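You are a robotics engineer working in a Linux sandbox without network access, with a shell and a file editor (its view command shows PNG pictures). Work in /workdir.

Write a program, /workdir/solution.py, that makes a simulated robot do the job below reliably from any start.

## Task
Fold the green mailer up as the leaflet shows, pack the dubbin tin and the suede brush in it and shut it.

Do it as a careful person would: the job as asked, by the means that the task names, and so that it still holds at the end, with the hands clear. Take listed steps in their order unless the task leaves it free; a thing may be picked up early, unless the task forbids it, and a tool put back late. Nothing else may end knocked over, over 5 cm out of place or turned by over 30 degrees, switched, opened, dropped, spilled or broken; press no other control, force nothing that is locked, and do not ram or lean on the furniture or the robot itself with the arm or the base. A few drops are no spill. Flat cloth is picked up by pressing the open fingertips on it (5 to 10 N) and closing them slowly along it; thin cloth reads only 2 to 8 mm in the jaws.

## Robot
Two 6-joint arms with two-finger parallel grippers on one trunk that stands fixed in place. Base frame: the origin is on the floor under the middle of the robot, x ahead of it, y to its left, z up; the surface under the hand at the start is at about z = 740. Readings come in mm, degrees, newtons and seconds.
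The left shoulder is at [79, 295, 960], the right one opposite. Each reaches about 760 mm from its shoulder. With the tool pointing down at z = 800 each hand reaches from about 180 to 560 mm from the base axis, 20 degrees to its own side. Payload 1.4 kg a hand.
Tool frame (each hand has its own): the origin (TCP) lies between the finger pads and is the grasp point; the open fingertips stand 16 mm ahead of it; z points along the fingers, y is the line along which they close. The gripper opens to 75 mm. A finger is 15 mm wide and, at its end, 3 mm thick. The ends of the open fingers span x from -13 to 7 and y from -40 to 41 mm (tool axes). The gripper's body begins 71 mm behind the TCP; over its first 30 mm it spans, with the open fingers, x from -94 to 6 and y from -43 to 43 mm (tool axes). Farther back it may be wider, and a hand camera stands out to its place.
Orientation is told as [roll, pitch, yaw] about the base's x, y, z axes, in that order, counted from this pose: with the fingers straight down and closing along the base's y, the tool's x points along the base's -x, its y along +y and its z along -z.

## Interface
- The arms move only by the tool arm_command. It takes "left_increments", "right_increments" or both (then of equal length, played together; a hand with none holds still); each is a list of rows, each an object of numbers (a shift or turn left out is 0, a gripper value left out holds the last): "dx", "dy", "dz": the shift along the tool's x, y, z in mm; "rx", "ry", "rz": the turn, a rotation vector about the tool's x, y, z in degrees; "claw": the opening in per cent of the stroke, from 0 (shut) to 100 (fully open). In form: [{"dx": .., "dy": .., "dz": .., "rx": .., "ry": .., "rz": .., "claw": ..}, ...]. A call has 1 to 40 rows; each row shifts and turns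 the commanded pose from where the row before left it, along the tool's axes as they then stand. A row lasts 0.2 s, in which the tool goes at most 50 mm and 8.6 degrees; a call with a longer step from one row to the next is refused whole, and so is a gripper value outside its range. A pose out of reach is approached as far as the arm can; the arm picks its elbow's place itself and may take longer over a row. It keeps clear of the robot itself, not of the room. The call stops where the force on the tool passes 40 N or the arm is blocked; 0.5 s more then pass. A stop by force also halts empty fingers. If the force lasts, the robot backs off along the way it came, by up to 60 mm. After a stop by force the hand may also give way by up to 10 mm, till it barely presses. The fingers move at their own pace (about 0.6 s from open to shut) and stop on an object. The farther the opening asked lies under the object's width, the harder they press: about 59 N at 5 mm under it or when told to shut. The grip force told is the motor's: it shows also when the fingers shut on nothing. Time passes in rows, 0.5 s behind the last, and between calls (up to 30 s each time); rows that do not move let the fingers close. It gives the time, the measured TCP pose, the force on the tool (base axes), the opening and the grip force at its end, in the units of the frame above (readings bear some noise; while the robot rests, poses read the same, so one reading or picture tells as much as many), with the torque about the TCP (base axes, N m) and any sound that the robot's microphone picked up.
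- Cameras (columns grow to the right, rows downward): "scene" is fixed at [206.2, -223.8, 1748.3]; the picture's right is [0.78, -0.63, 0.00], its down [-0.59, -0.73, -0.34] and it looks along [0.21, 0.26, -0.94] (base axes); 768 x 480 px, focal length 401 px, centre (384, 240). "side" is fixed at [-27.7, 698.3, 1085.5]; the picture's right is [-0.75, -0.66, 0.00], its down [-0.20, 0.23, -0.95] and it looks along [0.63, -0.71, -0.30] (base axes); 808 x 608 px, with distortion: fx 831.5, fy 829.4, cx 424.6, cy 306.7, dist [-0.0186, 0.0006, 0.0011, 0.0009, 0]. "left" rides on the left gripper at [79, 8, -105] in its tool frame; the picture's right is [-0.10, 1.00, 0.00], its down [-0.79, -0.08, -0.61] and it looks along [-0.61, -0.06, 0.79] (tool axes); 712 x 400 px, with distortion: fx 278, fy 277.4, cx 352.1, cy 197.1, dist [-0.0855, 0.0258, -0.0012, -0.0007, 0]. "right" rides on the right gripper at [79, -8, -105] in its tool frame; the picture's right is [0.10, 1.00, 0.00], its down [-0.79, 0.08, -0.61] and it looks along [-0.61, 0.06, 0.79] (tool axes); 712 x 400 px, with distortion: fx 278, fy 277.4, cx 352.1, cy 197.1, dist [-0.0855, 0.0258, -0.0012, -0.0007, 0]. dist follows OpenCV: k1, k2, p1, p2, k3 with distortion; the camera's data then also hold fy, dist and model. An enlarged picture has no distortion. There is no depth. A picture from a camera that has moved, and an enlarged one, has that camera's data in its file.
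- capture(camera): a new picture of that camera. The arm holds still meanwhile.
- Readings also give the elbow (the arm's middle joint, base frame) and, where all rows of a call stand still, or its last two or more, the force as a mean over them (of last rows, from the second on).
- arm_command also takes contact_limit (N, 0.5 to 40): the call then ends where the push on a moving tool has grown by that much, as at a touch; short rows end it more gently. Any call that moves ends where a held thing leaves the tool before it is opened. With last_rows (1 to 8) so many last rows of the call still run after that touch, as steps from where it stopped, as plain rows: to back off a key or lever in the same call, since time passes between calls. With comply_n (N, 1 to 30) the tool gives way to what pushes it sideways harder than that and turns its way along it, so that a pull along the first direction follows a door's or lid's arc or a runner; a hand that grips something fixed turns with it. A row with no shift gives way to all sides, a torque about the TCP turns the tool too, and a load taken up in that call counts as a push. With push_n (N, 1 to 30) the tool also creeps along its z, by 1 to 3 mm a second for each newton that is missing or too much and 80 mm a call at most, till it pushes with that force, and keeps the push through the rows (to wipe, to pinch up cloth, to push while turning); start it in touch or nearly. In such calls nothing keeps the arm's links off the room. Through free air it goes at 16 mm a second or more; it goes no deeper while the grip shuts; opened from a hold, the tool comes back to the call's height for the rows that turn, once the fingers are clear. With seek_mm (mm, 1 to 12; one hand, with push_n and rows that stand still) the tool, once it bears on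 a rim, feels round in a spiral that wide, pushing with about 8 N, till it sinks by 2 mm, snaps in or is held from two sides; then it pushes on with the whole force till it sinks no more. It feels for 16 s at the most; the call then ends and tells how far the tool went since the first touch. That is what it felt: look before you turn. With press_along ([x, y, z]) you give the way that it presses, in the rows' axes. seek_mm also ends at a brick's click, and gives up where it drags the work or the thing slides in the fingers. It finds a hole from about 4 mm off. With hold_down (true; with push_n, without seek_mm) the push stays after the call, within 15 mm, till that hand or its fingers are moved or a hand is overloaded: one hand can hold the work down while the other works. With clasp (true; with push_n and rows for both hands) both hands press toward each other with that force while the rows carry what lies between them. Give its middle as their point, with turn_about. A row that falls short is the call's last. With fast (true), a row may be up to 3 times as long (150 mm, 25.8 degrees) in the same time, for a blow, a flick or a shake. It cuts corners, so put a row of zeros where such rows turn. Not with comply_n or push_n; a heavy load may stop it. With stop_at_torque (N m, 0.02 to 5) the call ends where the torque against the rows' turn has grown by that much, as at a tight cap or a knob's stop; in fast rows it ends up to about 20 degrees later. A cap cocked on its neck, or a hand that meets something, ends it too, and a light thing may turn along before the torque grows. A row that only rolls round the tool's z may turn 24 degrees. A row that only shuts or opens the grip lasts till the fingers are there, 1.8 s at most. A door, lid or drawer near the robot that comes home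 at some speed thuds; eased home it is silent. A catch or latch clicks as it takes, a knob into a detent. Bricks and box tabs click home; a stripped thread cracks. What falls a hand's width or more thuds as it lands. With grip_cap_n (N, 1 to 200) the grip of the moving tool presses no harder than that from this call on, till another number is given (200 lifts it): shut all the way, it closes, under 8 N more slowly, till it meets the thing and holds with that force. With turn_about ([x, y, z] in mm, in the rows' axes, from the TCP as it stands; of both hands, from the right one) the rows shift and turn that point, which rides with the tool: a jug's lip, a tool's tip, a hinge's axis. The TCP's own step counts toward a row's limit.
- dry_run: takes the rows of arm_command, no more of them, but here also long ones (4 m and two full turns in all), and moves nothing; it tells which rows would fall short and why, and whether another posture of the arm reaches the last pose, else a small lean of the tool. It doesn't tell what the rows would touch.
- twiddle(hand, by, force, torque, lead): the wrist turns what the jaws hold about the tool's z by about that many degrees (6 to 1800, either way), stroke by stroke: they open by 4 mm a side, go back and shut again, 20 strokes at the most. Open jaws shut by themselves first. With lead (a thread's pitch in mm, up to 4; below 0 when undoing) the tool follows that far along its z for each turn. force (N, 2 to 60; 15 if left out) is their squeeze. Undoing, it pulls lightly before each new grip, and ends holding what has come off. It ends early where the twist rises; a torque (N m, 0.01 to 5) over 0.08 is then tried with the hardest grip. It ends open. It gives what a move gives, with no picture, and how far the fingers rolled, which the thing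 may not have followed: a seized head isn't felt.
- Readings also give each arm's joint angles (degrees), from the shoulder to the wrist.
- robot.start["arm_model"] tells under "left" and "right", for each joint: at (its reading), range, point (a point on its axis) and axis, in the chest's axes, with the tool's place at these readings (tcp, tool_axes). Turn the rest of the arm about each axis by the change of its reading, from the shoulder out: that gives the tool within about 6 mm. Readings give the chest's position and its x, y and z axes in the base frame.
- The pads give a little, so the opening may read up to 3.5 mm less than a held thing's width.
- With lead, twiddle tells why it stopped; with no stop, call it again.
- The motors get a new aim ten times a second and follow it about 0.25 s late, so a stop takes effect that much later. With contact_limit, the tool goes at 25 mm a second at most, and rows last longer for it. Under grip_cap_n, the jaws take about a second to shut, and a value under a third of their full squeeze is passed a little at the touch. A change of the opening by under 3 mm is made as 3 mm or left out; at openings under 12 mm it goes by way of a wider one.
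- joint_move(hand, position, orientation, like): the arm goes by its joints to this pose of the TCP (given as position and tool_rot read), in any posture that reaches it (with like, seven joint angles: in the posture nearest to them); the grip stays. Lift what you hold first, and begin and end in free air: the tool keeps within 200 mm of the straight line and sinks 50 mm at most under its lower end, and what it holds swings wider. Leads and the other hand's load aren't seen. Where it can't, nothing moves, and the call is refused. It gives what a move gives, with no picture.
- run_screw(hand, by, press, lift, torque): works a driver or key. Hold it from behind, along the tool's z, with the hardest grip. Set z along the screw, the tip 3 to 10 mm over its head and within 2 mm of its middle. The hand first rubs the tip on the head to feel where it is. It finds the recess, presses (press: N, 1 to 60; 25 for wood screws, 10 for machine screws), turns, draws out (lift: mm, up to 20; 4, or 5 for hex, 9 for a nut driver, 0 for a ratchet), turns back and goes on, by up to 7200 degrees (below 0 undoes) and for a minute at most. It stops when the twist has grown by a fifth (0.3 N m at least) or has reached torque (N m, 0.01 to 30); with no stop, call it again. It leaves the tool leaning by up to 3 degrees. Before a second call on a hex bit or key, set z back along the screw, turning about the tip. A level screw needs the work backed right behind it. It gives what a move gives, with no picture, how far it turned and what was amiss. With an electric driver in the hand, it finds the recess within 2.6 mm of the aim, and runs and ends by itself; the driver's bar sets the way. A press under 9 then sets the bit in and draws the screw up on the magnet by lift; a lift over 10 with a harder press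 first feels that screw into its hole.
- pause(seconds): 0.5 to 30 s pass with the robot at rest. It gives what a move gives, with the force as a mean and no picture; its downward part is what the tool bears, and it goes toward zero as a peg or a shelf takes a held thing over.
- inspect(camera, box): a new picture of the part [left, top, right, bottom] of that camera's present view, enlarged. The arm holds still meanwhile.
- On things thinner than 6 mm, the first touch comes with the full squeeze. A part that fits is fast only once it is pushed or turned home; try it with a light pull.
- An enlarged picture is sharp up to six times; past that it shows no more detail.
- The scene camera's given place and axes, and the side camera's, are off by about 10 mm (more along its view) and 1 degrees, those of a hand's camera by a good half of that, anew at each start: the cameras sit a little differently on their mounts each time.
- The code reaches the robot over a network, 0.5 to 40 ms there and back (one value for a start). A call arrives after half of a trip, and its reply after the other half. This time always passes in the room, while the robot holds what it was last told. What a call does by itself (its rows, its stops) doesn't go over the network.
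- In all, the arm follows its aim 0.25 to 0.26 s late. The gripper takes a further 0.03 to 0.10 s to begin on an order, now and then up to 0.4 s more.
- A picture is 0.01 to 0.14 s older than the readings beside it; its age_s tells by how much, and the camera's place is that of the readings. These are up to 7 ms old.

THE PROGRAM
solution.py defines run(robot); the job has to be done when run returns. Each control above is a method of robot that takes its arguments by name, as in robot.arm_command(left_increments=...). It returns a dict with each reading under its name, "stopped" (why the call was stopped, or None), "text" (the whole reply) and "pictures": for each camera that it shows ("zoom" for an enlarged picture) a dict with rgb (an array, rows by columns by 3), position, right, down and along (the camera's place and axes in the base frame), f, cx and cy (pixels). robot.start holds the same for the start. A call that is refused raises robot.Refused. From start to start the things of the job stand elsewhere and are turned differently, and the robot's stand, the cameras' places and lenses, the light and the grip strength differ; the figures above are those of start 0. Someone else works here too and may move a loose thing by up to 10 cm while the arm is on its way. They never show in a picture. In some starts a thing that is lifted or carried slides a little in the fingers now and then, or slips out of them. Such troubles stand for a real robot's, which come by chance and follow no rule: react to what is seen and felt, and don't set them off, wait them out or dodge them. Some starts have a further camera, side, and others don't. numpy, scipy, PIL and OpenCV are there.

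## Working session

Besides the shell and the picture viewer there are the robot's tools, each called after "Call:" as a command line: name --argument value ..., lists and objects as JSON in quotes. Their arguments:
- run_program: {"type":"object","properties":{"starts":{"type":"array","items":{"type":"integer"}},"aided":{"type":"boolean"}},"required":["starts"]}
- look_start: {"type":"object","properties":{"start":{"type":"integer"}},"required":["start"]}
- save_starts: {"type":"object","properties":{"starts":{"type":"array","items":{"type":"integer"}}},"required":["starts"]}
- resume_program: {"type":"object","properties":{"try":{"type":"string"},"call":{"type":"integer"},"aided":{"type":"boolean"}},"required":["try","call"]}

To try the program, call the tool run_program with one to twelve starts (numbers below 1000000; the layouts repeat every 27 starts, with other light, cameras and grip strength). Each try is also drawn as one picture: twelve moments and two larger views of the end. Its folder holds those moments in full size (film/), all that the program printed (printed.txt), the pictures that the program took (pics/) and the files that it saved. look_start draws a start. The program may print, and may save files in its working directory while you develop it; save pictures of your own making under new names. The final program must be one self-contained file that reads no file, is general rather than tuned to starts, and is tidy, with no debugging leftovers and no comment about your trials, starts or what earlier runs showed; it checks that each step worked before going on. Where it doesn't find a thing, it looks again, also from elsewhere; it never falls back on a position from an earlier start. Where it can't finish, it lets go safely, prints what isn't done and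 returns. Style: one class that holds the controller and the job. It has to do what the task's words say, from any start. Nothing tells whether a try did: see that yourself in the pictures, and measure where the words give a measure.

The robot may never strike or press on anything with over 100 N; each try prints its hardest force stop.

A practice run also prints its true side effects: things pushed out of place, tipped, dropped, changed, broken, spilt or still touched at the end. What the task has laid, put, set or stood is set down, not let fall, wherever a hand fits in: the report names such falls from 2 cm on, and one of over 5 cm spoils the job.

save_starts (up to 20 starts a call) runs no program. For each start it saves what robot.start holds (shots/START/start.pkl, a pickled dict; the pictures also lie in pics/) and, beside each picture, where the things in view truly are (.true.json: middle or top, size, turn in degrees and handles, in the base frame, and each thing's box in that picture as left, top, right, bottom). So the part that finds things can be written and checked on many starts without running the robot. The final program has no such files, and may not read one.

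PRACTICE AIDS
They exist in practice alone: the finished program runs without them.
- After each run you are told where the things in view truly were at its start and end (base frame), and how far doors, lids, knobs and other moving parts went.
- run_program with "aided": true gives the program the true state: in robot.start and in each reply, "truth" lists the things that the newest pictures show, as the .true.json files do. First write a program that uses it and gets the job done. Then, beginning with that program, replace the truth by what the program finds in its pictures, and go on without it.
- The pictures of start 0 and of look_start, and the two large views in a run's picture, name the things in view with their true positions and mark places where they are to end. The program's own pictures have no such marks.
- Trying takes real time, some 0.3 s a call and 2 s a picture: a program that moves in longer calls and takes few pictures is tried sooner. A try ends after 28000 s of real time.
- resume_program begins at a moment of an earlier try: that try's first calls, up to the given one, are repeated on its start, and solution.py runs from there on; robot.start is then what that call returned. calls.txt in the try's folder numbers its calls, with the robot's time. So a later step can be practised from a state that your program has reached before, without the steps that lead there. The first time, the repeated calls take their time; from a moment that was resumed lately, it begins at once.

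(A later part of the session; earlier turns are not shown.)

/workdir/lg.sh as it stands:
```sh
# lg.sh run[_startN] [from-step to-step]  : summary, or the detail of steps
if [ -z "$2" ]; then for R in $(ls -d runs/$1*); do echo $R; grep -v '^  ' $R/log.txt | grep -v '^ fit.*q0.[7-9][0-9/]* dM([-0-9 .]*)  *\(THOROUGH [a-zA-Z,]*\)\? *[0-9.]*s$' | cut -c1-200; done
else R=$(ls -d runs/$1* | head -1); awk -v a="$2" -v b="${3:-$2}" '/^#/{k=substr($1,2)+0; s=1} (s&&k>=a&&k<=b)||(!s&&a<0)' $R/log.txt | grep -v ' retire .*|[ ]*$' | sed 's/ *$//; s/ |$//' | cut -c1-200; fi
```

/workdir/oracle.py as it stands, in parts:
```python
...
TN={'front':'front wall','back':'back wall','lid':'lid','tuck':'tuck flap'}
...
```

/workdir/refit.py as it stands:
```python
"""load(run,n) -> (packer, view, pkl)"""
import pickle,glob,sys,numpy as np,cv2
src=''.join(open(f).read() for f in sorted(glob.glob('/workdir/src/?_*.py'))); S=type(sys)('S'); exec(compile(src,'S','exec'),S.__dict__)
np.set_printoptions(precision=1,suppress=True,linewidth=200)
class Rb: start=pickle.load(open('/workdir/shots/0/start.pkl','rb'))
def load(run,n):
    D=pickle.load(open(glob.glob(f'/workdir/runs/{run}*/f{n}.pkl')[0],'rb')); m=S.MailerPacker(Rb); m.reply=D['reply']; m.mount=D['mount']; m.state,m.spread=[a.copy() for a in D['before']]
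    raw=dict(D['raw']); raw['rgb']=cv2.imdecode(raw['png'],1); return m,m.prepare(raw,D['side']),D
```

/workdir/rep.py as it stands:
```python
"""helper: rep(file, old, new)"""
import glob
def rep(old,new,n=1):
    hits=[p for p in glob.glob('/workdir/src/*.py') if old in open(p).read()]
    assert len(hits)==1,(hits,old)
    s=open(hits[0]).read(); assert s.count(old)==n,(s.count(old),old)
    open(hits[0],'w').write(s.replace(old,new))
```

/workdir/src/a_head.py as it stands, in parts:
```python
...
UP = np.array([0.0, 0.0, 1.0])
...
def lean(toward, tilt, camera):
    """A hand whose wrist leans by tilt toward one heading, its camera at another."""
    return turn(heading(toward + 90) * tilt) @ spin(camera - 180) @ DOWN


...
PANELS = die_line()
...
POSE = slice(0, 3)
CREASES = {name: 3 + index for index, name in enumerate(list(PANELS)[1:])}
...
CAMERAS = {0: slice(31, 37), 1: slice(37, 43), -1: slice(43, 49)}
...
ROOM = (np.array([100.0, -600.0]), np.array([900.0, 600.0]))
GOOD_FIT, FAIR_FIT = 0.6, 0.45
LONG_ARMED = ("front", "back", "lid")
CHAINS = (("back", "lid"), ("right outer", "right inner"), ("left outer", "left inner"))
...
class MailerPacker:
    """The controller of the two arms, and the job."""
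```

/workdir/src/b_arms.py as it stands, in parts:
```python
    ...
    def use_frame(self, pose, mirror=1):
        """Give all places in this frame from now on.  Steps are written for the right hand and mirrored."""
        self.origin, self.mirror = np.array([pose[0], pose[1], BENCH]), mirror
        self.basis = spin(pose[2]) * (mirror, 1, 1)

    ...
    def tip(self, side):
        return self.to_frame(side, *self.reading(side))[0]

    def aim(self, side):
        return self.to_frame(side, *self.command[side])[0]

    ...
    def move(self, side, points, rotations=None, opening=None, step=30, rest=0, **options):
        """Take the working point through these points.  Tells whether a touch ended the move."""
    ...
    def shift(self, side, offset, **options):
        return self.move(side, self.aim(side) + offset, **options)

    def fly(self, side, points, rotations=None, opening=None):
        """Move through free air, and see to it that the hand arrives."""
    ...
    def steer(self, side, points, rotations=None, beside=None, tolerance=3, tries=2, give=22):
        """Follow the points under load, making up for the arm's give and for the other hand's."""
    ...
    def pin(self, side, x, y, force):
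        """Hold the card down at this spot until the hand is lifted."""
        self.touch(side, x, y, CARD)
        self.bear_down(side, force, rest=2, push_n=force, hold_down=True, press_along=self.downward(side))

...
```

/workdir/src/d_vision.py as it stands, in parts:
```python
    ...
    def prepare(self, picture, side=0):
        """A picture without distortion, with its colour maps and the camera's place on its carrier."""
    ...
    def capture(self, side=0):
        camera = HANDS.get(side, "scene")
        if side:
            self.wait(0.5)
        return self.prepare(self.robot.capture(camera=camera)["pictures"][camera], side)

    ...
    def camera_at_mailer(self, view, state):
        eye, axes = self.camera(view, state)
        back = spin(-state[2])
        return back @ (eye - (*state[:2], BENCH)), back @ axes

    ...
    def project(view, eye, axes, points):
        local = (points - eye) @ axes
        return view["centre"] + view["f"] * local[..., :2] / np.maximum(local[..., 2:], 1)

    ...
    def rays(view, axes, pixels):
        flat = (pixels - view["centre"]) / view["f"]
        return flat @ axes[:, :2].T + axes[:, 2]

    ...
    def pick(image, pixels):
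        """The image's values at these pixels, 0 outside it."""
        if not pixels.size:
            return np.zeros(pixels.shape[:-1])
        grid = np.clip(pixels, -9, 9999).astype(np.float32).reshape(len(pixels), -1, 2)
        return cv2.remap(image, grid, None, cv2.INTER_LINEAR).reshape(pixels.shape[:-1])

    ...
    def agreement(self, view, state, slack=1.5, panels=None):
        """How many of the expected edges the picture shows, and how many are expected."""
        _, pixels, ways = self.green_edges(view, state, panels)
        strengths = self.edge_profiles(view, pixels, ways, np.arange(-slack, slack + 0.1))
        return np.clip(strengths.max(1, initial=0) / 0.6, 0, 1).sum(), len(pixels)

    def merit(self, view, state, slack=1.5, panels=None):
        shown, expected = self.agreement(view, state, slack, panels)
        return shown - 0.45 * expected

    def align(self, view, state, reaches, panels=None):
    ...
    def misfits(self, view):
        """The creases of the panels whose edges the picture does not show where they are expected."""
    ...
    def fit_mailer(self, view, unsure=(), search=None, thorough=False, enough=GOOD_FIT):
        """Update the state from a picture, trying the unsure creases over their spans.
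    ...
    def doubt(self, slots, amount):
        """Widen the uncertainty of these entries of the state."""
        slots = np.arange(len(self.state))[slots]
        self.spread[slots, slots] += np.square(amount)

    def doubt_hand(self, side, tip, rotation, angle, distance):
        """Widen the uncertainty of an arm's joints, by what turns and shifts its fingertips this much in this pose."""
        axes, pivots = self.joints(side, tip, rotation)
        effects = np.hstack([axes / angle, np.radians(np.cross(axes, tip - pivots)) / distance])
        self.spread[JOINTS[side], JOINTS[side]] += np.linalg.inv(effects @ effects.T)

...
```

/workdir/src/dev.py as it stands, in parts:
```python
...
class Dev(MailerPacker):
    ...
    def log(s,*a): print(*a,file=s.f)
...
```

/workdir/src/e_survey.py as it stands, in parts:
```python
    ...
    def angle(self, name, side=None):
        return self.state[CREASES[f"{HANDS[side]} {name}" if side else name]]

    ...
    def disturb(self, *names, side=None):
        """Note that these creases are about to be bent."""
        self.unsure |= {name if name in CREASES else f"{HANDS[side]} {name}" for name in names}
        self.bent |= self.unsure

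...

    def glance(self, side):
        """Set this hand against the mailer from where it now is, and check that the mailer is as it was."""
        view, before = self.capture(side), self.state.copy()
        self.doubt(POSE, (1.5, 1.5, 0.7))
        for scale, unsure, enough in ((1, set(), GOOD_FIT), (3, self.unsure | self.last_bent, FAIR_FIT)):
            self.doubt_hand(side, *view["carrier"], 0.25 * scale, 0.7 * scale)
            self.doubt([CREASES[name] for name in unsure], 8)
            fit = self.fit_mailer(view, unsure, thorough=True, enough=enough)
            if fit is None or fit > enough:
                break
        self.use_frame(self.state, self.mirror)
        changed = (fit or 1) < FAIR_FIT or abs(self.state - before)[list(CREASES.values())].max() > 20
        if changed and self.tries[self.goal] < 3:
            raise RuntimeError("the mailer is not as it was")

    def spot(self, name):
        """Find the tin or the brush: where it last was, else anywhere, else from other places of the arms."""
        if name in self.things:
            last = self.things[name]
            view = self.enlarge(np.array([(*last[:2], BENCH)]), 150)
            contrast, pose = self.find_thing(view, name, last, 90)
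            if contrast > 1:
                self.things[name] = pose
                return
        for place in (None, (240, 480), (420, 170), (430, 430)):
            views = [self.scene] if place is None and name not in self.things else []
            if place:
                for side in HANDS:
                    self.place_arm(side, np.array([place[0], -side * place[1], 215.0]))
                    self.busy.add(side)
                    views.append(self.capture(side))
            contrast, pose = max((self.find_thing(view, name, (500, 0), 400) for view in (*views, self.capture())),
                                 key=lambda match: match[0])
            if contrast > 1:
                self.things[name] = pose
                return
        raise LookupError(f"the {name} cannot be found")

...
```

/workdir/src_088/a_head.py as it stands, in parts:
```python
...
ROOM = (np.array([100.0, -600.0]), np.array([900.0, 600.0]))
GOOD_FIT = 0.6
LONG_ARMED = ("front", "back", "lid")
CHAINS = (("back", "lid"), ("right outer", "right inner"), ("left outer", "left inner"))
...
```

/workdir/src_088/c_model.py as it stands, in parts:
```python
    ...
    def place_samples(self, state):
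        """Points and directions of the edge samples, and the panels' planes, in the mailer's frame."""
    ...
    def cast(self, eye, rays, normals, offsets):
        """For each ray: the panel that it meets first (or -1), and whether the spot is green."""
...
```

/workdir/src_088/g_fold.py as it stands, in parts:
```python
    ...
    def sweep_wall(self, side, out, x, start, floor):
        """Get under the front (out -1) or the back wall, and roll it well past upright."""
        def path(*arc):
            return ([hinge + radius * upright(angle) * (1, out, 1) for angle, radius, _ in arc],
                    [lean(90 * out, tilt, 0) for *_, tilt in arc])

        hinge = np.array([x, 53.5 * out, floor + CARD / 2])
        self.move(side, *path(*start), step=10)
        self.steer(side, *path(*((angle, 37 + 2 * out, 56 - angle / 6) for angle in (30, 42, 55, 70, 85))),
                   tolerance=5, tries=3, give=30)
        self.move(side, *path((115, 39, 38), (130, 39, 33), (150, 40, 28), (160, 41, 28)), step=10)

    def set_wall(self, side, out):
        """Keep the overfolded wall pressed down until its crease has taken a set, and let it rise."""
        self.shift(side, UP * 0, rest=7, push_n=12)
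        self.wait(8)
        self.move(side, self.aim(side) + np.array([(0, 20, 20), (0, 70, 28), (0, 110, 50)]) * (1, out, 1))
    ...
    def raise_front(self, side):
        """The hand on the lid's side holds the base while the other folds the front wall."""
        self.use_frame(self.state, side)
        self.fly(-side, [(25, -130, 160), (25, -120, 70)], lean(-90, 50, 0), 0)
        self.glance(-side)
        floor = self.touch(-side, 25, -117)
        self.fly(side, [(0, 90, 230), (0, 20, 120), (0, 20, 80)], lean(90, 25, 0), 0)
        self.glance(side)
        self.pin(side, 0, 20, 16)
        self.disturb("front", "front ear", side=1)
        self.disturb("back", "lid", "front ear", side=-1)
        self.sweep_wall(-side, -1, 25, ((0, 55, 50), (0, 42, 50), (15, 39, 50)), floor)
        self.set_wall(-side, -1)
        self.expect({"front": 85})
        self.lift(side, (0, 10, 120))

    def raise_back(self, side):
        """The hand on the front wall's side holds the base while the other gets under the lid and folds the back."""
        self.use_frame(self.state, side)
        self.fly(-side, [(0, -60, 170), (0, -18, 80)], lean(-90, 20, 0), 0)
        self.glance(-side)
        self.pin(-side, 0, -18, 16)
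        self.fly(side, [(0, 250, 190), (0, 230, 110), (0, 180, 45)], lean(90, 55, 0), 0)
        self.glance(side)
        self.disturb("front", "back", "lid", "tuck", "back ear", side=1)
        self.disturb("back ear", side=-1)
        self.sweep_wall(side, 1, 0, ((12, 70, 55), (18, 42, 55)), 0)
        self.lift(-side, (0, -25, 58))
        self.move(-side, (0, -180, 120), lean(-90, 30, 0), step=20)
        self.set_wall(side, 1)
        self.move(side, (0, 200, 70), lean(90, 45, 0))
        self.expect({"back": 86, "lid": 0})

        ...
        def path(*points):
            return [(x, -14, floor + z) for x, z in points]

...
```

```bash
cd /workdir; cat > ed.py <<'E'
from rep import rep
s=open('src/e_survey.py').read(); a=s.index('    def glance'); b=s.index('    def spot')
rep(s[a:b],'''    def glance(self, side):
        """Set this hand against the mailer from where it now is, and check that the mailer is as it was."""
        view, state, spread = self.capture(side), self.state.copy(), self.spread
        for play, unsure, enough in ((1, (), GOOD_FIT), (2, self.unsure | self.last_bent, 0.78), (3, (), 0.45)):
            self.spread = spread.copy()
            self.doubt(POSE, (1.5, 1.5, 0.7))
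            self.doubt([CREASES[name] for name in unsure], 8)
            self.doubt_hand(side, *view["carrier"], 0.25 * play, 0.7 * play)
            fit = self.fit_mailer(view, unsure, thorough=True, enough=enough)
            if fit is None or fit > enough:
                break
        self.use_frame(self.state, self.mirror)
        refolded = any(abs(self.angle(name) - state[CREASES[name]]) > 20 for name in unsure)
        if (refolded or fit is not None and fit <= enough) and self.tries[self.goal] < 3:
            raise RuntimeError("the mailer is not as it was")

''')
rep("GOOD_FIT, FAIR_FIT = 0.6, 0.45\n","GOOD_FIT = 0.6\n")
E
python3 ed.py; sh lg.sh 088_start20 14 16 | grep -v retire | cut -c1-150 | head -80
```

```text
#14 t452.1 [F=80 B=34 lid=25 tk=-7 lfe=-15 rfe=-15 M=449,-16,-14] -> raise the back wall
  [457] r fly (1 -18 81) e(-1 0 -1) F(1 0 1) o0
  fit34 right q0.99/71 dM(3 2 0.5) [ 0.9 -0.8  2.3 -6.6  7.6 -2.2] OFF B:30/34 lid:30/25 rfe:5/-15  0.1s
  [459] r pin.touch.fly (0 -18 17) e(0 0 -2) F(0 0 1) o0
  [461] r pin.touch (2 -18 7) e(0 0 0) F(-1 1 2) o0 |  stopped in row 6 (right hand): the force
  [463] r pin.bear_down (3 -19 4) e(3 -14 -11) F(-1 -4 17) o0 | F=79
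  [468] l fly (0 178 48) e(0 2 -3) F(0 -1 1) o0 H17
  fit35 left q0.00/33 dM(3 2 0.5) [-0.7 -2.4  1.6 -2.7  2.5  3.8] OFF F:83/79 B:30/34 lid:30/25 rfe:5/-15  0.2s
  [471] l sweep_wall (3 94 12) e(-3 -1 2) F(-1 0 -1) o0 H17
  [472] l sweep_wall.ste (-1 86 22) e(-3 1 2) F(-4 2 -2) o0 H17 | B=39 lid=26
  [473] l sweep_wall.ste (0 83 26) e(-2 0 3) F(-5 1 -2) o0 H17 | B=42
  [474] l sweep_wall.ste (0 79 30) e(-2 -3 6) F(-4 3 -2) o0 H17 | B=50
  [475] l sweep_wall.ste (0 72 35) e(-2 -7 8) F(0 4 -1) o0 H17 | B=62
  [476] l sweep_wall.ste (0 70 36) e(-3 -9 10) F(-3 5 -2) o0 H17 | B=65
  [477] l sweep_wall.ste (1 59 39) e(-3 -10 10) F(-4 5 -2) o0 H17 | B=82
  [479] l sweep_wall (5 44 14) e(-5 -29 2) F(3 14 11) o0 H18 | F=78 B=111 lid=19 tk=-6 M=449,-19,-13
  [481] r lift (0 -45 61) e(3 -1 11) F(-3 2 0) o0 H1 | B=60 lid=26 tk=-8 M=429,-76,-16
  [483] r  (-3 -182 119) e(3 2 1) F(-2 0 0) o0 H1 | M=428,-77,-16
  [485] l set_wall (4 8 -3) e(-4 7 19) F(1 8 13) o0 H2 | B=59 M=426,-85,-16
  wait 8
  [495] l set_wall (1 111 34) e(-1 14 31) F(1 -1 -1) o0 H1 | B=55
  [496] l  (-4 205 71) e(4 -5 -1) F(4 -1 1) o0 H1
 fit36 scene q0.71/193 dM(3 4 0.6)  OFF B:71/55 lid:3/26 tk:0/-8 rfe:5/-15 rbe:10/1 lbe:-9/0  2.4s
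 fit37 scene q0.92/209 dM(3 4 0.6)   THOROUGH lbe,rw,rfe,lid,B,lo,F,rbe 5.7s
  find tin scene c1.69 [582. 304.   0.] true [584.0, 300.0, 750.0] -72.0 0
  find brush scene c1.73 [ 614. -310.    0.] true [610.0, -318.0, 752.0] -1.0 0
#15 t503.1 [F=78 B=55 lid=26 tk=-8 lfe=-15 rfe=-15 M=426,-85,-16] -> slide the blank back between the hands
  [516] r fly (432 -61 71) e(2 0 -1) F(1 -1 1) o0
  fit38 right q0.93/61 dM(3 3 0.4) [-0.5 -1.7  2.9 -4.7  8.9  0.3]   0.1s
  [518] r touch.fly (432 -61 16) e(2 -1 -1) F(-1 0 0) o0
  [520] r touch (432 -61 4) e(0 0 0) F(0 1 5) o0 |  stopped in row 7 (right hand): the force
  [522] r  (432 -61 3) e(0 0 1) F(-4 -2 10) o0
  [525] r slide (466 31 5) e(-8 7 0) F(-2 -4 7) o0 | B=51 lid=24 M=454,-25,-18
  [526] r slide (463 36 5) e(-14 9 0) F(2 -3 7) o0 | M=452,-21,-18
  [528] r slide.lift (466 34 75) e(-3 1 11) F(0 1 -1) o0
 fit39 scene q0.97/221 dM(2 4 0.8)    0.4s
#16 t533.9 [F=78 B=51 lid=24 tk=-8 lfe=-15 rfe=-15 M=452,-21,-18] -> raise the back wall
  [538] r fly (1 -19 81) e(-1 1 -1) F(0 -1 2) o0
  fit40 right q0.88/71 dM(2 4 0.5) [-0.7 -1.5  2.7 -5.6  6.2  1.4]   0.1s
  [541] r pin.touch.fly (0 -19 17) e(0 1 -2) F(0 0 2) o0
  [543] r pin.touch (1 -19 3) e(0 0 0) F(-1 -1 3) o0 |  stopped in row 8 (right hand): the force
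  [545] r pin.bear_down (2 -21 0) e(3 -14 -12) F(-3 -2 16) o0
  [550] l fly (1 181 46) e(-1 -1 -1) F(2 -1 2) o0 H17
  fit41 left q0.66/58 dM(2 4 0.6) [-2.8 -0.8  2.6 -0.9  9.7  0.1]   0.2s
  [554] l sweep_wall (0 95 15) e(0 -2 0) F(0 0 0) o0 H16 | M=452,-20,-18
  [554] l sweep_wall.ste (1 84 19) e(-1 1 1) F(-2 0 -1) o0 H17
  [555] l sweep_wall.ste (1 82 27) e(-1 1 1) F(-5 1 -1) o0 H18 | B=52
  [556] l sweep_wall.ste (0 77 30) e(-2 -1 4) F(-1 1 -2) o0 H17 | B=59
  [557] l sweep_wall.ste (-1 70 36) e(-1 -3 6) F(-4 1 -2) o0 H17 | B=74
  [558] l sweep_wall.ste (0 60 40) e(-1 -6 5) F(-5 2 -1) o0 H16 | B=91
  [560] l sweep_wall (4 32 22) e(-4 -17 -6) F(3 12 13) o0 H24 | B=138 lid=-25 tk=-7 lbe=-5 rbe=-5 rw=-2 M=450,-24,-17
  [562] r lift (-1 -45 63) e(2 -2 6) F(-2 2 -1) o0 H2 | B=76 lid=-2 lbe=-1 rbe=-1 rw=-1 M=432,-85,-19
  [564] r  (-5 -182 118) e(5 2 2) F(-3 1 0) o0 H0 | M=432,-86,-19
  [566] l set_wall (3 2 -2) e(-3 13 18) F(4 8 12) o0 H3 | B=75 M=430,-93,-19
  wait 8 | lid=-1
  [577] l set_wall (-1 107 35) e(1 18 31) F(-4 0 -1) o0 H2 | B=68
  [578] l  (-2 206 71) e(2 -6 -1) F(4 -2 0) o0 H2
 fit42 scene q0.98/208 dM(3 5 0.0)    2.7s
  find tin scene c1.69 [583. 304.   0.] true [584.0, 300.0, 750.0] -72.0 0
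  find brush scene c1.72 [ 613. -311.    0.] true [610.0, -318.0, 752.0] -1.0 0
```

```bash
cd /workdir; for s in 0 11 14 17 18 2 20 3 4 5 6 9; do awk -v s=$s '/^#/{p=/raise the back/; if(q){print s, "  =>", $3,$4,$5; q=0} if(p)q=1} p&&/ sweep_wall \(/{n++; if(n%2==0) print s,$0} p&&/ lift /{print s,$0} p&&/wait 8/{print s,prev} {prev=$0}' runs/088_start$s/log.txt; done | sed 's/\[[0-9]*\] //; s/ [lr]be=[-0-9]*//g; s/ [lr]w=[-0-9]*//g; s/ tk=[-0-9]*//; s/ o0//' | cut -c1-110
```

```text
0   r sweep_wall (0 12 29) e(0 3 -14) F(2 7 13) H17 | B=137 lid=-30  
0   l lift (-1 -50 65) e(3 2 5) F(-1 -1 -1) H12 | B=140 lid=-28  
0   r set_wall (0 8 24) e(0 7 -8) F(1 5 11) H3 | B=145  
0   => [F=79 B=87 lid=-3
11   r sweep_wall (3 24 26) e(-3 -9 -10) F(1 11 14) H15 | B=138 lid=-32  
11   l lift (1 -49 61) e(3 2 8) F(-1 -1 -2) H10 | B=137 lid=-27 M=430,73,178  
11   r set_wall (2 10 22) e(-2 5 -6) F(1 4 10) H1 | B=143 M=430,76,178  
11   => [F=87 B=85 lid=-3
14   r sweep_wall (2 22 26) e(-2 -7 -10) F(0 14 21) H16 | B=143 lid=-36  
14   l lift (0 -44 56) e(1 1 8) F(-3 0 -1) H12 | B=145 lid=-38 M=423,19,175  
14   r set_wall (2 10 23) e(-2 5 -8) F(1 5 12) H0 | B=148  
14   => [F=84 B=87 lid=-13
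17   l sweep_wall (1 19 25) e(-1 -4 -10) F(2 8 12) H16 | B=136 lid=-27  
17   r lift (1 -44 57) e(2 1 8) F(-3 1 -2) H11 | B=138 lid=-26 M=450,1,-4  
17   l set_wall (1 11 21) e(-1 4 -5) F(-1 5 10) H2 | B=144 M=449,-1,-4  
17   => [F=85 B=86 lid=-2
18   r sweep_wall (4 22 22) e(-4 -7 -7) F(1 13 17) H16 | B=139 lid=-28  
18   l lift (-2 -45 62) e(2 1 8) F(-2 0 -2) H12 | B=137 lid=-26 M=395,15,173  
18   r set_wall (3 11 20) e(-3 4 -5) F(1 6 10) H2 | B=143  
18   => [F=81 B=85 lid=-3
2   l sweep_wall (1 21 21) e(-1 -6 -5) F(1 10 12) H16 | B=135 lid=-24  
2   r lift (1 -45 63) e(-1 0 6) F(-1 1 -3) H11 | B=129 lid=-19 M=419,-14,9  
2   l set_wall (2 10 17) e(-2 5 -1) F(2 4 12) H2 | B=140  
2   => [F=81 B=83 lid=-2
20   => [F=80 B=34 lid=25
20   l sweep_wall (5 44 14) e(-5 -29 2) F(3 14 11) H18 | F=78 B=111 lid=19 M=449,-19,-13  
20   r lift (0 -45 61) e(3 -1 11) F(-3 2 0) H1 | B=60 lid=26 M=429,-76,-16  
20   l set_wall (4 8 -3) e(-4 7 19) F(1 8 13) H2 | B=59 M=426,-85,-16  
20   => [F=78 B=55 lid=26
20   l sweep_wall (4 32 22) e(-4 -17 -6) F(3 12 13) H24 | B=138 lid=-25 M=450,-24,-17  
20   r lift (-1 -45 63) e(2 -2 6) F(-2 2 -1) H2 | B=76 lid=-2 M=432,-85,-19  
20   l set_wall (3 2 -2) e(-3 13 18) F(4 8 12) H3 | B=75 M=430,-93,-19  
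20   => [F=78 B=68
20   => [F=78 B=62
20   => [F=78 B=62
3   l sweep_wall (2 24 23) e(-2 -9 -8) F(0 11 15) H19 | B=139 lid=-26  
3   r lift (-1 -44 62) e(2 1 8) F(-2 -1 -2) H11 | B=136 lid=-25 M=420,-15,4  
3   l set_wall (3 10 21) e(-3 5 -6) F(0 5 9) H2 | B=142 M=420,-16,4  
3   => [F=79 B=85 lid=-2
4   r sweep_wall (2 11 29) e(-2 4 -14) F(3 9 13) H16 | B=136 lid=-32  
4   l lift (-3 -49 60) e(4 0 5) F(-3 0 -2) H12 | B=139 lid=-29  
4   r set_wall (2 6 23) e(-2 9 -8) F(2 6 11) H4 | B=145  
4   => [F=85 B=87 lid=-3
5   l sweep_wall (2 21 24) e(-2 -6 -8) F(3 9 13) H16 | B=137 lid=-25  
5   r lift (1 -46 61) e(1 1 7) F(-2 0 -2) H9 | B=136 lid=-23 M=426,-15,-4  
5   l set_wall (2 12 20) e(-2 3 -5) F(2 5 12) H2 | B=143  
5   => [F=80 B=85
6   l sweep_wall (2 23 23) e(-2 -8 -7) F(1 12 17) H16 | B=139 lid=-28  
6   r lift (0 -45 64) e(1 1 6) F(-1 -1 -2) H10 | B=136 lid=-26 M=416,-21,6  
6   l set_wall (1 10 20) e(-1 5 -5) F(2 6 11) H2 | B=142 M=416,-22,6  
6   => [F=82 B=84 lid=-2
9   l sweep_wall (7 29 21) e(-7 -14 -5) F(1 11 12) H24 | F=78 B=137 lid=-23 M=404,-1,-9  
9   r lift (1 -47 63) e(1 0 7) F(-2 1 -2) H1 | B=80 lid=-1 M=398,-58,-10  
9   l set_wall (6 1 -5) e(-6 14 21) F(4 9 14) H3 | B=76 M=395,-70,-11  
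9   => [F=78 B=68
9   l sweep_wall (4 23 25) e(-4 -8 -10) F(3 11 14) H17 | B=141 lid=-30  
9   r lift (-2 -45 65) e(4 2 6) F(-2 0 -1) H11 | B=140 lid=-29 M=394,-82,-5  
9   l set_wall (3 11 21) e(-3 4 -5) F(2 5 11) H2 | B=146 M=394,-83,-5  
9   => [F=78 B=87 lid=-3
```

```bash
cd /workdir; cat > ed.py <<'E'
from rep import rep
rep('''        self.steer(side, *path(*((angle, 37 + 2 * out, 56 - angle / 6) for angle in (30, 42, 55, 70, 85))),
                   tolerance=5, tries=3, give=30)
        self.move(side, *path((115, 39, 38), (130, 39, 33), (150, 40, 28), (160, 41, 28)), step=10)

    def set_wall(self, side, out):
        """Keep the overfolded wall pressed down until its crease has taken a set, and let it rise."""
        self.shift(side, UP * 0, rest=7, push_n=12)
''','''        rising = [(angle, 37 + 2 * out, 56 - angle / 6) for angle in (30, 42, 55, 70, 85)]
        self.steer(side, *path(*rising, (100, 39, 40), (115, 39, 37), (128, 39, 31), (140, 39, 26)),
                   tolerance=5, tries=3, give=30)
        self.move(side, (self.tip(side) * 2 + self.aim(side)) / 3, step=5, rest=4, push_n=12)

    def set_wall(self, side, out, force):
        """Keep the overfolded wall pressed down until its crease has taken a set, and let it rise."""
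        self.shift(side, UP * 0, rest=7, push_n=force)
''')
rep("self.set_wall(-side, -1)","self.set_wall(-side, -1, 13)")
rep("self.set_wall(side, 1)","self.set_wall(side, 1, 16)")
rep('''        self.pin(-side, 0, -18, 16)
        self.fly(side, [(0, 250, 190), (0, 230, 110), (0, 180, 45)], lean(90, 55, 0), 0)
        self.glance(side)
        self.disturb("front", "back", "lid", "tuck", "back ear", side=1)
''','''        self.pin(-side, 0, -18, 16)
        self.fly(side, [(0, 250, 190), (0, 230, 110), (0, 180, 45)], lean(90, 55, 0), 0)
        self.disturb("front", "back", "lid", "tuck", "back ear", side=1)
''')
E
python3 ed.py; f(){ sh lg.sh $1 $2 | grep -v -E 'retire|back_box' | sed 's/\[[0-9]*\] //; s/ o30//; s/ [lr][fb]e=[-0-9]*//g; s/ [lr][oti]=[-0-9]*//g' | cut -c1-135; }; f 088_start3 33; f 088_start3 34
```

```text
#33 t1601.0 [F=90 B=90 lid=3 tk=51 lw=102 rw=102 M=429,11,5] tin(-34 -0 13 ) brush(26 4 15 -3) -> close the lid
  fit101 left q0.85/38 dM(1 -3 0.0) [ 0.1 -1.3  0.9 -0.5 -2.3 -3.9] OFF rbe:79/90  0.2s
  r fly (0 29 224) e(0 0 -1) F(-4 -3 -2) H1 | M=429,9,5 in= tin(-34 -0 13 ) brush(27 4 15 -3)
  fit102 right q0.81/70 dM(0 -2 -0.0) [-1.8 -2.6  4.7 -1.7 11.3 -0.1] OFF rbe:79/90  0.2s
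  r fly (-6 44 189) e(6 1 0) F(-1 0 1) H1
  r fly (-6 44 189) e(6 1 1) F(0 -1 0) H2
  r fly (1 46 191) e(-1 -1 -1) F(-3 -2 -2) H0
  r steer (-2 36 176) e(0 0 4) F(3 2 2) H1
  r steer (3 39 181) e(-3 -3 1) F(-3 0 -1) H1
  r steer (0 36 180) e(-2 -3 2) F(3 3 1) H1
  r steer (0 15 170) e(-1 -1 2) F(3 2 1) H2 | lid=9
  r steer (0 -6 160) e(-1 -3 1) F(2 2 1) H1 | B=91 lid=18
  r steer (0 -32 143) e(-1 -1 0) F(2 2 0) H1 | B=92 lid=29 tk=56 M=429,9,5,t2 in= tin(-34 -1 15 ) brush(27 3 17 -3)
  r steer (1 -45 120) e(-2 4 2) F(-1 0 2) H1 | lid=38 tk=66 M=429,9,5 in= tin(-34 -1 13 ) brush(27 3 15 -3)
  r steer (1 -38 124) e(-3 0 -2) F(-2 -1 2) H1 | lid=34 tk=71
  r steer (2 -41 107) e(-4 0 -1) F(-1 0 4) H0 | lid=40 tk=82 M=430,10,5 in= tin(-35 -1 13 ) brush(26 3 15 -2)
  r steer (2 -38 99) e(-6 -1 -5) F(-1 -1 4) H1 | lid=41 tk=91
  r steer (2 -38 96) e(-7 -1 -6) F(0 -1 4) H1 | lid=42 tk=93
  r steer (2 -37 87) e(-9 -1 -8) F(0 -5 6) H3 | B=91 lid=46 tk=98 M=430,11,5 in= tin(-34 -1 13 ) brush(26 3 15 -2)
  r steer (3 -35 86) e(-10 -1 -9) F(-3 -8 8) H4 | lid=47 M=430,12,5 in= tin(-34 -1 13 ) brush(27 3 15 -2)
  r steer (3 -34 76) e(-10 -2 -14) F(-2 -10 10) H11 | B=90 lid=60 M=431,13,5,t7 in= tin(-35 0 19 ) brush(27 5 21 -2)
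  r steer (3 -32 72) e(-10 0 -13) F(-3 -14 11) H14 | B=89 lid=67 tk=95 M=430,13,5,t11 in= tin(-34 1 23 ) brush(27 6 24 -2)
  r steer (4 -28 69) e(-12 -4 -23) F(-3 -15 16) o31 H15 | B=85 lid=72 tk=94 M=431,13,5,t11 in= tin(-35 2 23 ) brush(26 7 24 -2)
  r steer (4 -28 66) e(-14 -6 -27) F(-4 -17 18) o31 H13 | B=83 lid=74 tk=93 M=431,13,5,t10 in= tin(-35 1 22 ) brush(27 6 23 -2)
  r steer (8 -32 58) e(-16 -6 -29) F(-4 -21 18) o31 H16 | M=433,16,7,t5 in= tin(-35 0 18 ) brush(27 4 19 -2)
  r steer (8 -32 58) e(-15 -6 -29) F(-4 -20 17) o31 H16 | in= tin(-35 0 17 ) brush(27 5 19 -2)
  r  (0 -62 98) e(-7 0 1) F(0 1 -1) o35 H2 | B=90 lid=38 tk=54 M=434,12,7 in= tin(-35 0 13 ) brush(26 4 15 -1)
  l  (3 157 71) e(-3 0 5) F(0 0 -1) o0 H1
 fit103 scene q0.62/119 dM(0 -3 0.6)  OFF tk:89/54 rbe:79/90  1.4s
 fit104 scene q0.86/112 dM(0 -3 0.5)  OFF tk:71/54 rbe:79/90 THOROUGH tk,lbe,B,lid 3.6s
#34 t1649.0 [F=90 B=90 lid=38 tk=54 lw=102 rw=102 M=434,12,7] tin(-35 0 13 ) brush(26 4 15 -1) -> close the lid
  fit105 left q0.99/48 dM(0 -3 0.3) [ 0.2 -2.   1.2 -0.  -1.7 -0.8] OFF B:96/90 lid:31/38 tk:74/54 rbe:79/90 rw:95/102  0.2s
  r fly (-3 -76 151) e(3 -2 0) F(0 0 2) H2
  fit106 right q0.59/127 dM(0 -3 0.3) [-1.8 -2.6  4.6 -1.7 11.2  0. ] OFF B:96/90 lid:31/38 tk:74/54 rbe:79/90 rw:95/102  0.2s
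  fit107 right q0.61/126 dM(0 -2 0.3) [ 0.5 -3.3  2.1 -0.6 10.3 -3.6] OFF B:96/90 lid:30/38 tk:74/54 rbe:79/90 rw:95/102  0.2s
  r fly (-2 -41 146) e(2 0 3) F(-2 1 0) H2
  r steer (-1 -37 139) e(3 0 0) F(-2 -1 0) H1
  r steer (0 -37 138) e(3 0 -1) F(-2 -1 0) H2
  r steer (1 -42 115) e(2 4 3) F(-1 -1 3) H1 | lid=46 tk=67 in= tin(-36 0 13 ) brush(26 5 15 -1)
  r steer (2 -40 118) e(0 4 3) F(3 -1 1) H2 | lid=45 in= tin(-35 0 13 ) brush(26 5 15 -1)
  r steer (2 -42 107) e(-1 4 2) F(0 -2 2) H3 | lid=49 tk=76
  r steer (2 -38 97) e(-3 3 -1) F(0 -3 2) H2 | lid=50 tk=90 M=434,13,7 in= tin(-35 0 13 ) brush(26 4 15 -1)
  r steer (2 -38 97) e(-4 2 -2) F(0 -2 2) H3 | lid=51 tk=91 in= tin(-36 0 13 ) brush(26 4 15 -1)
  r steer (-1 -37 84) e(-2 3 -1) F(0 -4 3) H3 | lid=56 tk=101 M=432,13,6 in= tin(-34 1 13 ) brush(27 5 15 0)
  r steer (-1 -37 70) e(1 4 0) F(-3 -5 3) H3 | lid=62 tk=108
  r steer (0 -40 56) e(1 3 2) F(-2 -4 2) H3 | lid=71 tk=107 M=432,14,6 in= tin(-34 -0 13 ) brush(27 4 15 0)
  r steer (0 -42 49) e(2 2 1) F(-2 -3 2) H1 | lid=75 tk=104 in= tin(-34 1 13 ) brush(27 4 15 0)
  r  (4 -65 117) e(-2 1 3) F(0 0 -2) o36 H2 | lid=73 tk=100 M=433,12,7 in= tin(-35 1 13 ) brush(26 5 15 -1)
  l  (4 155 73) e(-4 1 3) F(0 0 -1) o0 H2
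 fit108 scene q0.56/107 dM(1 -2 0.3)  OFF B:96/90 rbe:79/90  1.3s
 fit109 scene q0.65/137 dM(1 -2 -0.1)  OFF F:86/90 lid:88/73 rfe:80/90 rbe:79/90 rw:95/102 lfe:101/90 lbe:100/90 lo:83/90 THOROUGH li,l
```

```bash
cd /workdir; for s in 0 14 17 18 2 3 4 6 9; do echo "== $s"; awk '/-> close the lid/{p=1} p&&(/^#/||/fit[0-9]+ (scene|right)/)' runs/088_start$s/log.txt | sed -E 's/ dM\([^)]*\)//; s/ \[[-0-9. ]*\]//; s/ tin\(.*\) ->/ ->/; s/ [lr][fb]e[:=][-0-9\/]*//g; s/ [lr][otiw][:=][-0-9\/]*//g; s/ [lr]sum:[-0-9\/]*//g; s/ +[0-9.]+s$//; s/THOROUGH.*/TH/; s/ M=[^]]*//; s/^ *fit[0-9]* //; s/ t[0-9.]* / /' | tr -s ' ' | tr '\n' ';' | sed 's/;#/\n#/g' | cut -c1-230; echo; done
```

```text
== 0
#25 [F=90 B=90 tk=54] -> close the lid;right q0.91/56 OFF B:97/90 lid:-9/1;scene q0.81/167 OFF tk:96/58;scene q0.80/167 OFF tk:93/58 TH
#26 [F=89 B=90 lid=44 tk=58] -> turn the box to face the robot;scene q0.81/179 OFF B:93/90 tk:92/58;scene q0.81/178 OFF B:93/90 tk:91/58 TH
#27 [F=89 B=90 lid=44 tk=58] -> turn the box to face the robot;scene q0.63/214 OFF lid:21/33 tk:45/6;scene q0.73/214 OFF lid:25/33 tk:28/6 TH
#28 [F=90 B=90 lid=33 tk=6] -> turn the box sideways;scene q0.83/198 OFF B:93/90 lid:24/27;scene q0.82/198 OFF B:93/90 lid:24/27 TH
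#29 [F=90 B=90 lid=27 tk=6] -> close the lid;right q0.85/95 OFF B:93/90 lid:24/28;scene q0.72/147 OFF lid:73/38 tk:98/13;scene q0.72/146 OFF lid:73/38 tk:99/13 TH
#30 [F=89 B=91 lid=38 tk=13] -> press the lid home;right q0.58/74 OFF lid:73/38 tk:99/13;right q0.72/79 OFF lid:74/38 tk:100/13;scene q0.69/211 OFF lid:14/38 tk:90/19;scene q0.75/182 OFF B:93/90 lid:51/38 tk:91/19 TH
#31 [F=89 B=90 lid=38 tk=19] -> close the lid;right q0.53/67 OFF B:93/90 lid:50/38 tk:91/19;right q0.66/70 OFF B:93/90 lid:50/38 tk:91/19;scene q0.81/162 OFF B:93/90 lid:82/38 tk:105/19;scene q0.81/149 OFF B:93/90 lid:84/38 tk:105
#32 [F=89 B=90 lid=38 tk=19] -> None;

== 14
#26 [F=90 B=90 tk=52] -> close the lid;right q0.88/71 OFF;scene q0.96/142 OFF
#27 [F=90 B=92 lid=72 tk=102] -> press the lid home;right q0.93/89 OFF;scene q0.96/150 OFF
#28 [F=89 B=91 lid=92 tk=88] -> None;

== 17
#30 [F=90 B=90 lid=2 tk=50] -> close the lid;right q0.84/65 OFF B:94/90 lid:-2/2;scene q0.91/124 OFF lid:67/73
#31 [F=90 B=92 lid=73 tk=101] -> press the lid home;right q0.94/101 OFF;scene q0.85/106 OFF lid:74/79 tk:90/97
#32 [F=89 B=90 lid=79 tk=97] -> press the lid home;right q0.94/48 OFF tk:89/97;scene q0.88/104 OFF lid:75/80
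#33 [F=89 B=89 lid=80 tk=96] -> press the lid home;right q0.95/66 OFF;scene q0.91/139 OFF lid:87/81
#34 [F=89 B=89 lid=81 tk=96] -> press the lid home;right q0.90/84 OFF lid:87/81;scene q0.89/128 OFF lid:82/92
#35 [F=89 B=91 lid=92 tk=88] -> None;

== 18
#25 [F=90 B=90 tk=53] -> close the lid;right q0.87/63 OFF;scene q0.96/153 OFF lid:92/73
#26 [F=90 B=92 lid=73 tk=101] -> press the lid home;right q0.87/101 OFF lid:91/73;scene q0.94/139 OFF
#27 [F=90 B=91 lid=92 tk=88] -> None;

== 2
#30 [F=90 B=90 lid=3 tk=50] -> close the lid;right q0.76/63 OFF;scene q0.99/127 OFF
#31 [F=90 B=92 lid=72 tk=102] -> press the lid home;right q0.91/92 OFF;scene q0.98/132 OFF lid:101/92
#32 [F=90 B=91 lid=92 tk=88] -> None;

== 3
#33 [F=90 B=90 lid=3 tk=51] -> close the lid;right q0.81/70 OFF;scene q0.62/119 OFF tk:89/54;scene q0.86/112 OFF tk:71/54 TH
#34 [F=90 B=90 lid=38 tk=54] -> close the lid;right q0.59/127 OFF B:96/90 lid:31/38 tk:74/54;right q0.61/126 OFF B:96/90 lid:30/38 tk:74/54;scene q0.56/107 OFF B:96/90;scene q0.65/137 OFF F:86/90 lid:88/73 TH
#35 [F=90 B=90 lid=73 tk=100] -> press the lid home;right q0.87/93 OFF lid:91/73 tk:111/100;scene q0.45/145 OFF lid:87/92;scene q0.61/158 OFF F:92/89 TH
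#36 [F=89 B=91 lid=92 tk=88] -> None;

== 4
#30 [F=90 B=90 lid=2 tk=48] -> close the lid;right q0.80/63;scene q0.94/157 OFF
#31 [F=90 B=91 lid=74 tk=101] -> press the lid home;right q0.94/85 OFF;scene q0.96/155 OFF F:92/89 lid:91/80 tk:90/97
#32 [F=89 B=90 lid=80 tk=97] -> press the lid home;right q0.89/94 OFF lid:92/80 tk:90/97;scene q0.94/104 OFF
#33 [F=89 B=90 lid=82 tk=95] -> press the lid home;right q0.95/78 OFF;scene q0.95/140 OFF
#34 [F=89 B=91 lid=92 tk=88] -> None;

== 6
#28 [F=90 B=90 lid=4 tk=51] -> close the lid;right q0.78/63 OFF B:93/90 lid:-2/3;scene q0.89/105 OFF F:92/89 lid:79/69
#29 [F=89 B=91 lid=69 tk=101] -> press the lid home;right q0.82/82 OFF lid:80/69;scene q0.71/105 OFF lid:87/92;scene q0.72/104 OFF lid:87/92 TH
#30 [F=89 B=91 lid=92 tk=88] -> None;

== 9
#35 [F=90 B=90 tk=55] -> close the lid;right q0.83/71 OFF;scene q0.88/177 OFF B:94/91 lid:64/68
#36 [F=90 B=91 lid=68 tk=102] -> press the lid home;right q0.95/102 OFF B:94/91 lid:64/68;scene q0.85/166 OFF lid:32/92
#37 [F=90 B=91 lid=92 tk=88] -> close the lid;scene q0.84/168 OFF B:94/91 lid:32/92
#38 [F=90 B=91 lid=92 tk=88] -> close the lid;right q0.72/81 OFF B:94/91 lid:32/91;scene q0.84/173 OFF lid:55/92 tk:98/88;scene q0.86/177 OFF lid:55/92 tk:98/88 TH
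#39 [F=89 B=91 lid=92 tk=88] -> press the lid home;right q0.83/105 OFF B:94/91 lid:55/92 tk:98/88;scene q0.88/116 OFF lid:82/92
#40 [F=89 B=91 lid=92 tk=88] -> None;
```

```bash
cd /workdir; cat > lidtest.py <<'E'
import glob,re,pickle,numpy as np,cv2,refit
from refit import S
from oracle import TN
O={**pickle.load(open('oracle088_0.pkl','rb')),**pickle.load(open('oracle088_1.pkl','rb'))}
def area(m,v,st,px):
    eye,axes=m.camera_at_mailer(v,st); _,_,n,o=m.place_samples(st); panel,green=m.cast(eye,m.rays(v,axes,px),n,o)
    return (m.pick(v['green']*v['clear'],px)*(panel>=0)).sum()
for (run,n),o in sorted(O.items()):
    if o['side']!=1 or not('press' in o['goal'] or 'close' in o['goal']): continue
    D=pickle.load(open(f'runs/{run}f{n}.pkl','rb')); m=S.MailerPacker(refit.Rb); m.reply=D['reply']; m.mount=D['mount']; m.state[:19]=o['state'][:19]; m.state[S.CAMERAS[1]]=o['state'][19:25]
    raw=dict(D['raw']); raw['rgb']=cv2.imdecode(raw['png'],1); v=m.prepare(raw,1); T=D['T']; t=[round(T['green mailer '+k]['now']) for k in('lid','tuck flap')]
    if t[0]<15: continue
    px=np.stack(np.meshgrid(np.arange(0,712,6),np.arange(0,400,6)),-1).reshape(-1,2).astype(float); A=[];E=[]
    H=[(25,54),(40,54),(52,58),(64,102),(72,102),(82,96),(91,89)]
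    for lid,tk in H:
        st=m.state.copy(); st[S.CREASES['lid']]=lid; st[S.CREASES['tuck']]=tk; A.append(area(m,v,st,px)); E.append(m.merit(v,st,3))
    print(run[9:],n,o['goal'][:5],t,'area',(np.array(A)-max(A)).astype(int),'edge',(np.array(E)-max(E)).astype(int))
E
python3 lidtest.py; sh lg.sh 088_start0 25 | grep -v -E 'retire|back_box' | sed 's/\[[0-9]*\] //; s/ o30//; s/ [lr][fb]e=[-0-9]*//g; s/ [lr][oti]=[-0-9]*//g; s/ in=.*//' | cut -c1-100 | tail -18
```

```text
0/ 91 close [28, 6] area [   0  -66 -119  -22  -17   -6   -6] edge [-16 -42 -41 -13 -17  -7   0]
0/ 94 press [38, 13] area [-443    0  -62  -64  -70  -67  -66] edge [-17   0 -19 -10  -9  -5  -3]
0/ 99 close [38, 19] area [   0  -60 -213 -333 -338 -327 -322] edge [-1 -8 -7 -5 -6 -4  0]
14/ 79 press [72, 102] area [-600 -129  -38  -13    0   -5   -5] edge [-51 -31 -22  -8   0  -9  -9]
17/ 98 press [73, 101] area [-483  -70  -40  -13    0   -8   -8] edge [-51 -26 -31  -6   0  -7  -9]
17/ 100 press [79, 97] area [-563 -147  -43  -20   -7    0   -1] edge [-56 -47 -33 -16 -15  -7   0]
17/ 102 press [80, 96] area [-568 -176  -50  -25   -9    0   -1] edge [-49 -40  -2  -8  -2   0  -1]
17/ 104 press [81, 96] area [-588 -181  -54  -25   -9    0    0] edge [-49 -40  -3  -9  -6   0  -2]
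18/ 76 press [73, 101] area [-504  -70  -17   -6    0  -10   -9] edge [-39 -28 -20   0  -2 -11  -6]
2/ 81 press [72, 102] area [-447  -64  -28   -9    0  -10  -10] edge [-33 -30 -18   0   0  -6  -7]
3/ 106 close [38, 54] area [ -65    0 -177 -172 -173 -164 -159] edge [ -9   0 -25 -12 -10  -8  -4]
3/ 110 press [73, 100] area [-475 -129  -47  -15    0  -11  -13] edge [-58 -46 -38  -7   0 -17 -18]
4/ 97 press [74, 101] area [-506  -88  -47  -17    0   -8   -9] edge [-42 -22 -26  -7   0 -10 -12]
4/ 99 press [80, 97] area [-618 -173  -53  -26   -9    0   -2] edge [-41 -35   0  -8  -2   0  -4]
4/ 101 press [82, 95] area [-650 -201  -62  -34  -16    0    0] edge [-43 -37   0 -12  -9  -4  -8]
6/ 89 press [69, 101] area [-597 -115  -26   -6    0  -16  -18] edge [-49 -45 -28 -13 -11 -16   0]
9/ 107 press [68, 102] area [-481 -104  -20   -1    0  -12  -13] edge [-55 -44 -29  -3   0 -14 -11]
9/ 114 close [91, 88] area [-122  -98  -55  -30  -19   -2    0] edge [-26 -33 -20 -17 -18 -10   0]
9/ 117 press [92, 88] area [-483 -138  -46  -28  -14   -1    0] edge [-50 -42 -19 -20 -19  -9   0]
  r steer (-2 -34 135) e(4 4 4) F(2 1 2) H1 | B=92 lid=32 tk=67
  r steer (0 -29 139) e(4 1 2) F(-2 -1 0) H1 | lid=28 tk=70
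  r steer (-1 -42 120) e(4 4 4) F(0 -1 3) H1 | lid=38 tk=75
  r steer (1 -41 109) e(3 3 1) F(-1 -2 3) H2 | lid=42 tk=87 M=442,-2,1
  r steer (2 -37 99) e(2 1 -3) F(0 -4 4) H2 | lid=44 tk=100 M=443,-1,2
  r steer (3 -37 97) e(0 0 -4) F(-1 -3 5) H1 | lid=45 tk=103
  r steer (7 -34 92) e(-6 -2 -11) F(0 -8 10) o31 H7 | B=91 lid=48 tk=102 M=446,3,4
  r steer (9 -32 90) e(-9 0 -14) F(-1 -11 11) o31 H8 | B=90 lid=50 M=447,4,5
  r steer (8 -33 75) e(-13 1 -16) F(-1 -18 14) o31 H15 | B=88 lid=70 tk=91 M=447,5,5,t7
  r steer (7 -30 74) e(-19 4 -17) F(0 -21 14) o31 H15 | B=85 lid=72 M=448,5,6,t7
  r steer (11 -30 68) e(-26 2 -25) F(0 -22 18) o31 H17 | B=83 lid=74 tk=88 M=450,9,8,t3
  r steer (12 -29 68) e(-27 2 -25) F(-2 -25 19) o31 H17 | M=451,10,8,t3
  r steer (15 -31 61) e(-30 2 -27) F(-1 -25 18) o31 H19 | F=89 lid=75 tk=85 M=453,13,10
  r steer (16 -30 61) e(-30 2 -27) F(-3 -25 21) o31 H19
  r  (-10 -54 102) e(-4 2 2) F(1 -1 0) o36 H2 | B=90 lid=52 tk=71 M=434,0,-1
  l  (3 157 70) e(-3 -1 6) F(0 -1 -1) o0 H1 |
 fit79 scene q0.81/167 dM(1 6 0.3)  OFF tk:96/58 rw:77/102  1.6s
 fit80 scene q0.80/167 dM(1 6 0.3)  OFF tk:93/58 rw:76/102 THOROUGH lbe,B 1.0s
```

```bash
cd /workdir; cat > ed.py <<'E'
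from rep import rep
rep('''    def merit(self, view, state, slack=1.5, panels=None):
        shown, expected = self.agreement(view, state, slack, panels)
        return shown - 0.45 * expected
''','''    def merit(self, view, state, slack):
        """How well the picture bears a state out, by the edges and by the green within the silhouette."""
        shown, expected = self.agreement(view, state, slack)
        pixels = self.project(view, *self.camera_at_mailer(view, state), self.place_samples(state)[0])
        silhouette = np.zeros(view["green"].shape, np.uint8)
        for index in range(len(PANELS)):
            outline = np.round(pixels[self.samples[:, 0] == index]).astype(np.int32)
            cv2.fillConvexPoly(silhouette, cv2.convexHull(outline), 1)
        return shown - 0.45 * expected + np.vdot(view["green"] * view["clear"], silhouette) / AREA
''')
rep("GOOD_FIT = 0.6\n","GOOD_FIT = 0.6\nAREA = 100\n")
E
python3 ed.py; cat > sceneval.py <<'E'
import sys,glob,re,pickle,numpy as np,cv2,time,refit,collections
from refit import S
from oracle import TN
def errs(m,T):
    t={k:T['green mailer '+nm]['now'] for k,nm in TN.items() if 'green mailer '+nm in T}; e={k:m.angle(k)-t[k] for k in t if k[-3:] not in('top','ner')}
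    for w in('left','right'):
        if w+' top' in t and w+' inner' in t: e[w+' sum']=m.angle(w+' top')+m.angle(w+' inner')-t[w+' top']-t[w+' inner']
    return e
def job(a):
    run,n,goal,areas=a; D=pickle.load(open(f'runs/{run}f{n}.pkl','rb')); out=[]
    if not D['unsure']: return None
    for A in areas:
        S.AREA=A; m=S.MailerPacker(refit.Rb); m.reply=D['reply']; b,bs=D['before']; k=np.r_[0:19,31:37]; m.state[k]=b[k]; m.spread[np.ix_(k,k)]=bs[np.ix_(k,k)]
        raw=dict(D['raw']); raw['rgb']=cv2.imdecode(raw['png'],1); v=m.prepare(raw,0); u=D['unsure']; t=time.process_time()
        q=m.fit_mailer(v,u,D['search']) or 0; u2=m.misfits(v) if q>.6 else u
        if u2: m.doubt([S.CREASES[x] for x in u2],10); q=m.fit_mailer(v,u2,D['search'],True) or 0
        out.append((q,errs(m,D['T']),time.process_time()-t))
    return run,n,goal,out
if __name__=='__main__':
    areas=eval(sys.argv[2]); J=[]
    for f in sorted(glob.glob(f'runs/{sys.argv[1]}*/log.txt')):
        run=f.split('/')[-2]+'/'; goal=None
        for l in open(f):
            if l[0]=='#': goal=l.split('-> ')[-1].strip()
            mm=re.match(r' fit(\d+) scene',l)
            if mm and goal: J.append((run,int(mm[1]),goal,areas)); goal=None
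    from multiprocessing import Pool
    with Pool(2) as P: R=[r for r in P.map(job,J,4) if r]
    pickle.dump(R,open('sceneval.pkl','wb')); print(len(R))
    kinds=['front','back','lid','tuck','ear','outer','sum','wing']
    for i,A in enumerate(areas):
        print(A,'t%.1f'%np.mean([r[3][i][2] for r in R]),' '.join('%s %d/%d'%(k,*[sum(abs(v)>th for r in R for kk,v in r[3][i][1].items() if kk.endswith(k)) for th in((6,15) if k in S.LONG_ARMED else(12,25))]) for k in kinds))
E
export OMP_NUM_THREADS=1 OPENBLAS_NUM_THREADS=1; timeout 3000 python3 sceneval.py 088 '[1e9,200,60]' 2>&1 | grep -v Warn
```

```text
Still running in the background as job /tmp/bash_jobs.1000/db8a9a829cfd (pid 15492).
```

```bash
cd /workdir; cat /tmp/bash_jobs.1000/db8a9a829cfd/rc /tmp/bash_jobs.1000/db8a9a829cfd/stdout; ps aux | grep sceneval | head -4 | cut -c1-120
```

```text
0
251
1000000000.0 t2.3 front 0/0 back 6/0 lid 25/5 tuck 8/5 ear 14/0 outer 2/2 sum 21/4 wing 7/4
200 t2.3 front 0/0 back 6/0 lid 26/6 tuck 9/5 ear 15/0 outer 3/2 sum 18/1 wing 7/4
60 t2.3 front 0/0 back 6/0 lid 25/4 tuck 8/5 ear 16/0 outer 3/2 sum 16/1 wing 6/2
agent    15639  0.0  0.0   4320  2664 ?        S    02:45   0:00 grep sceneval
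```

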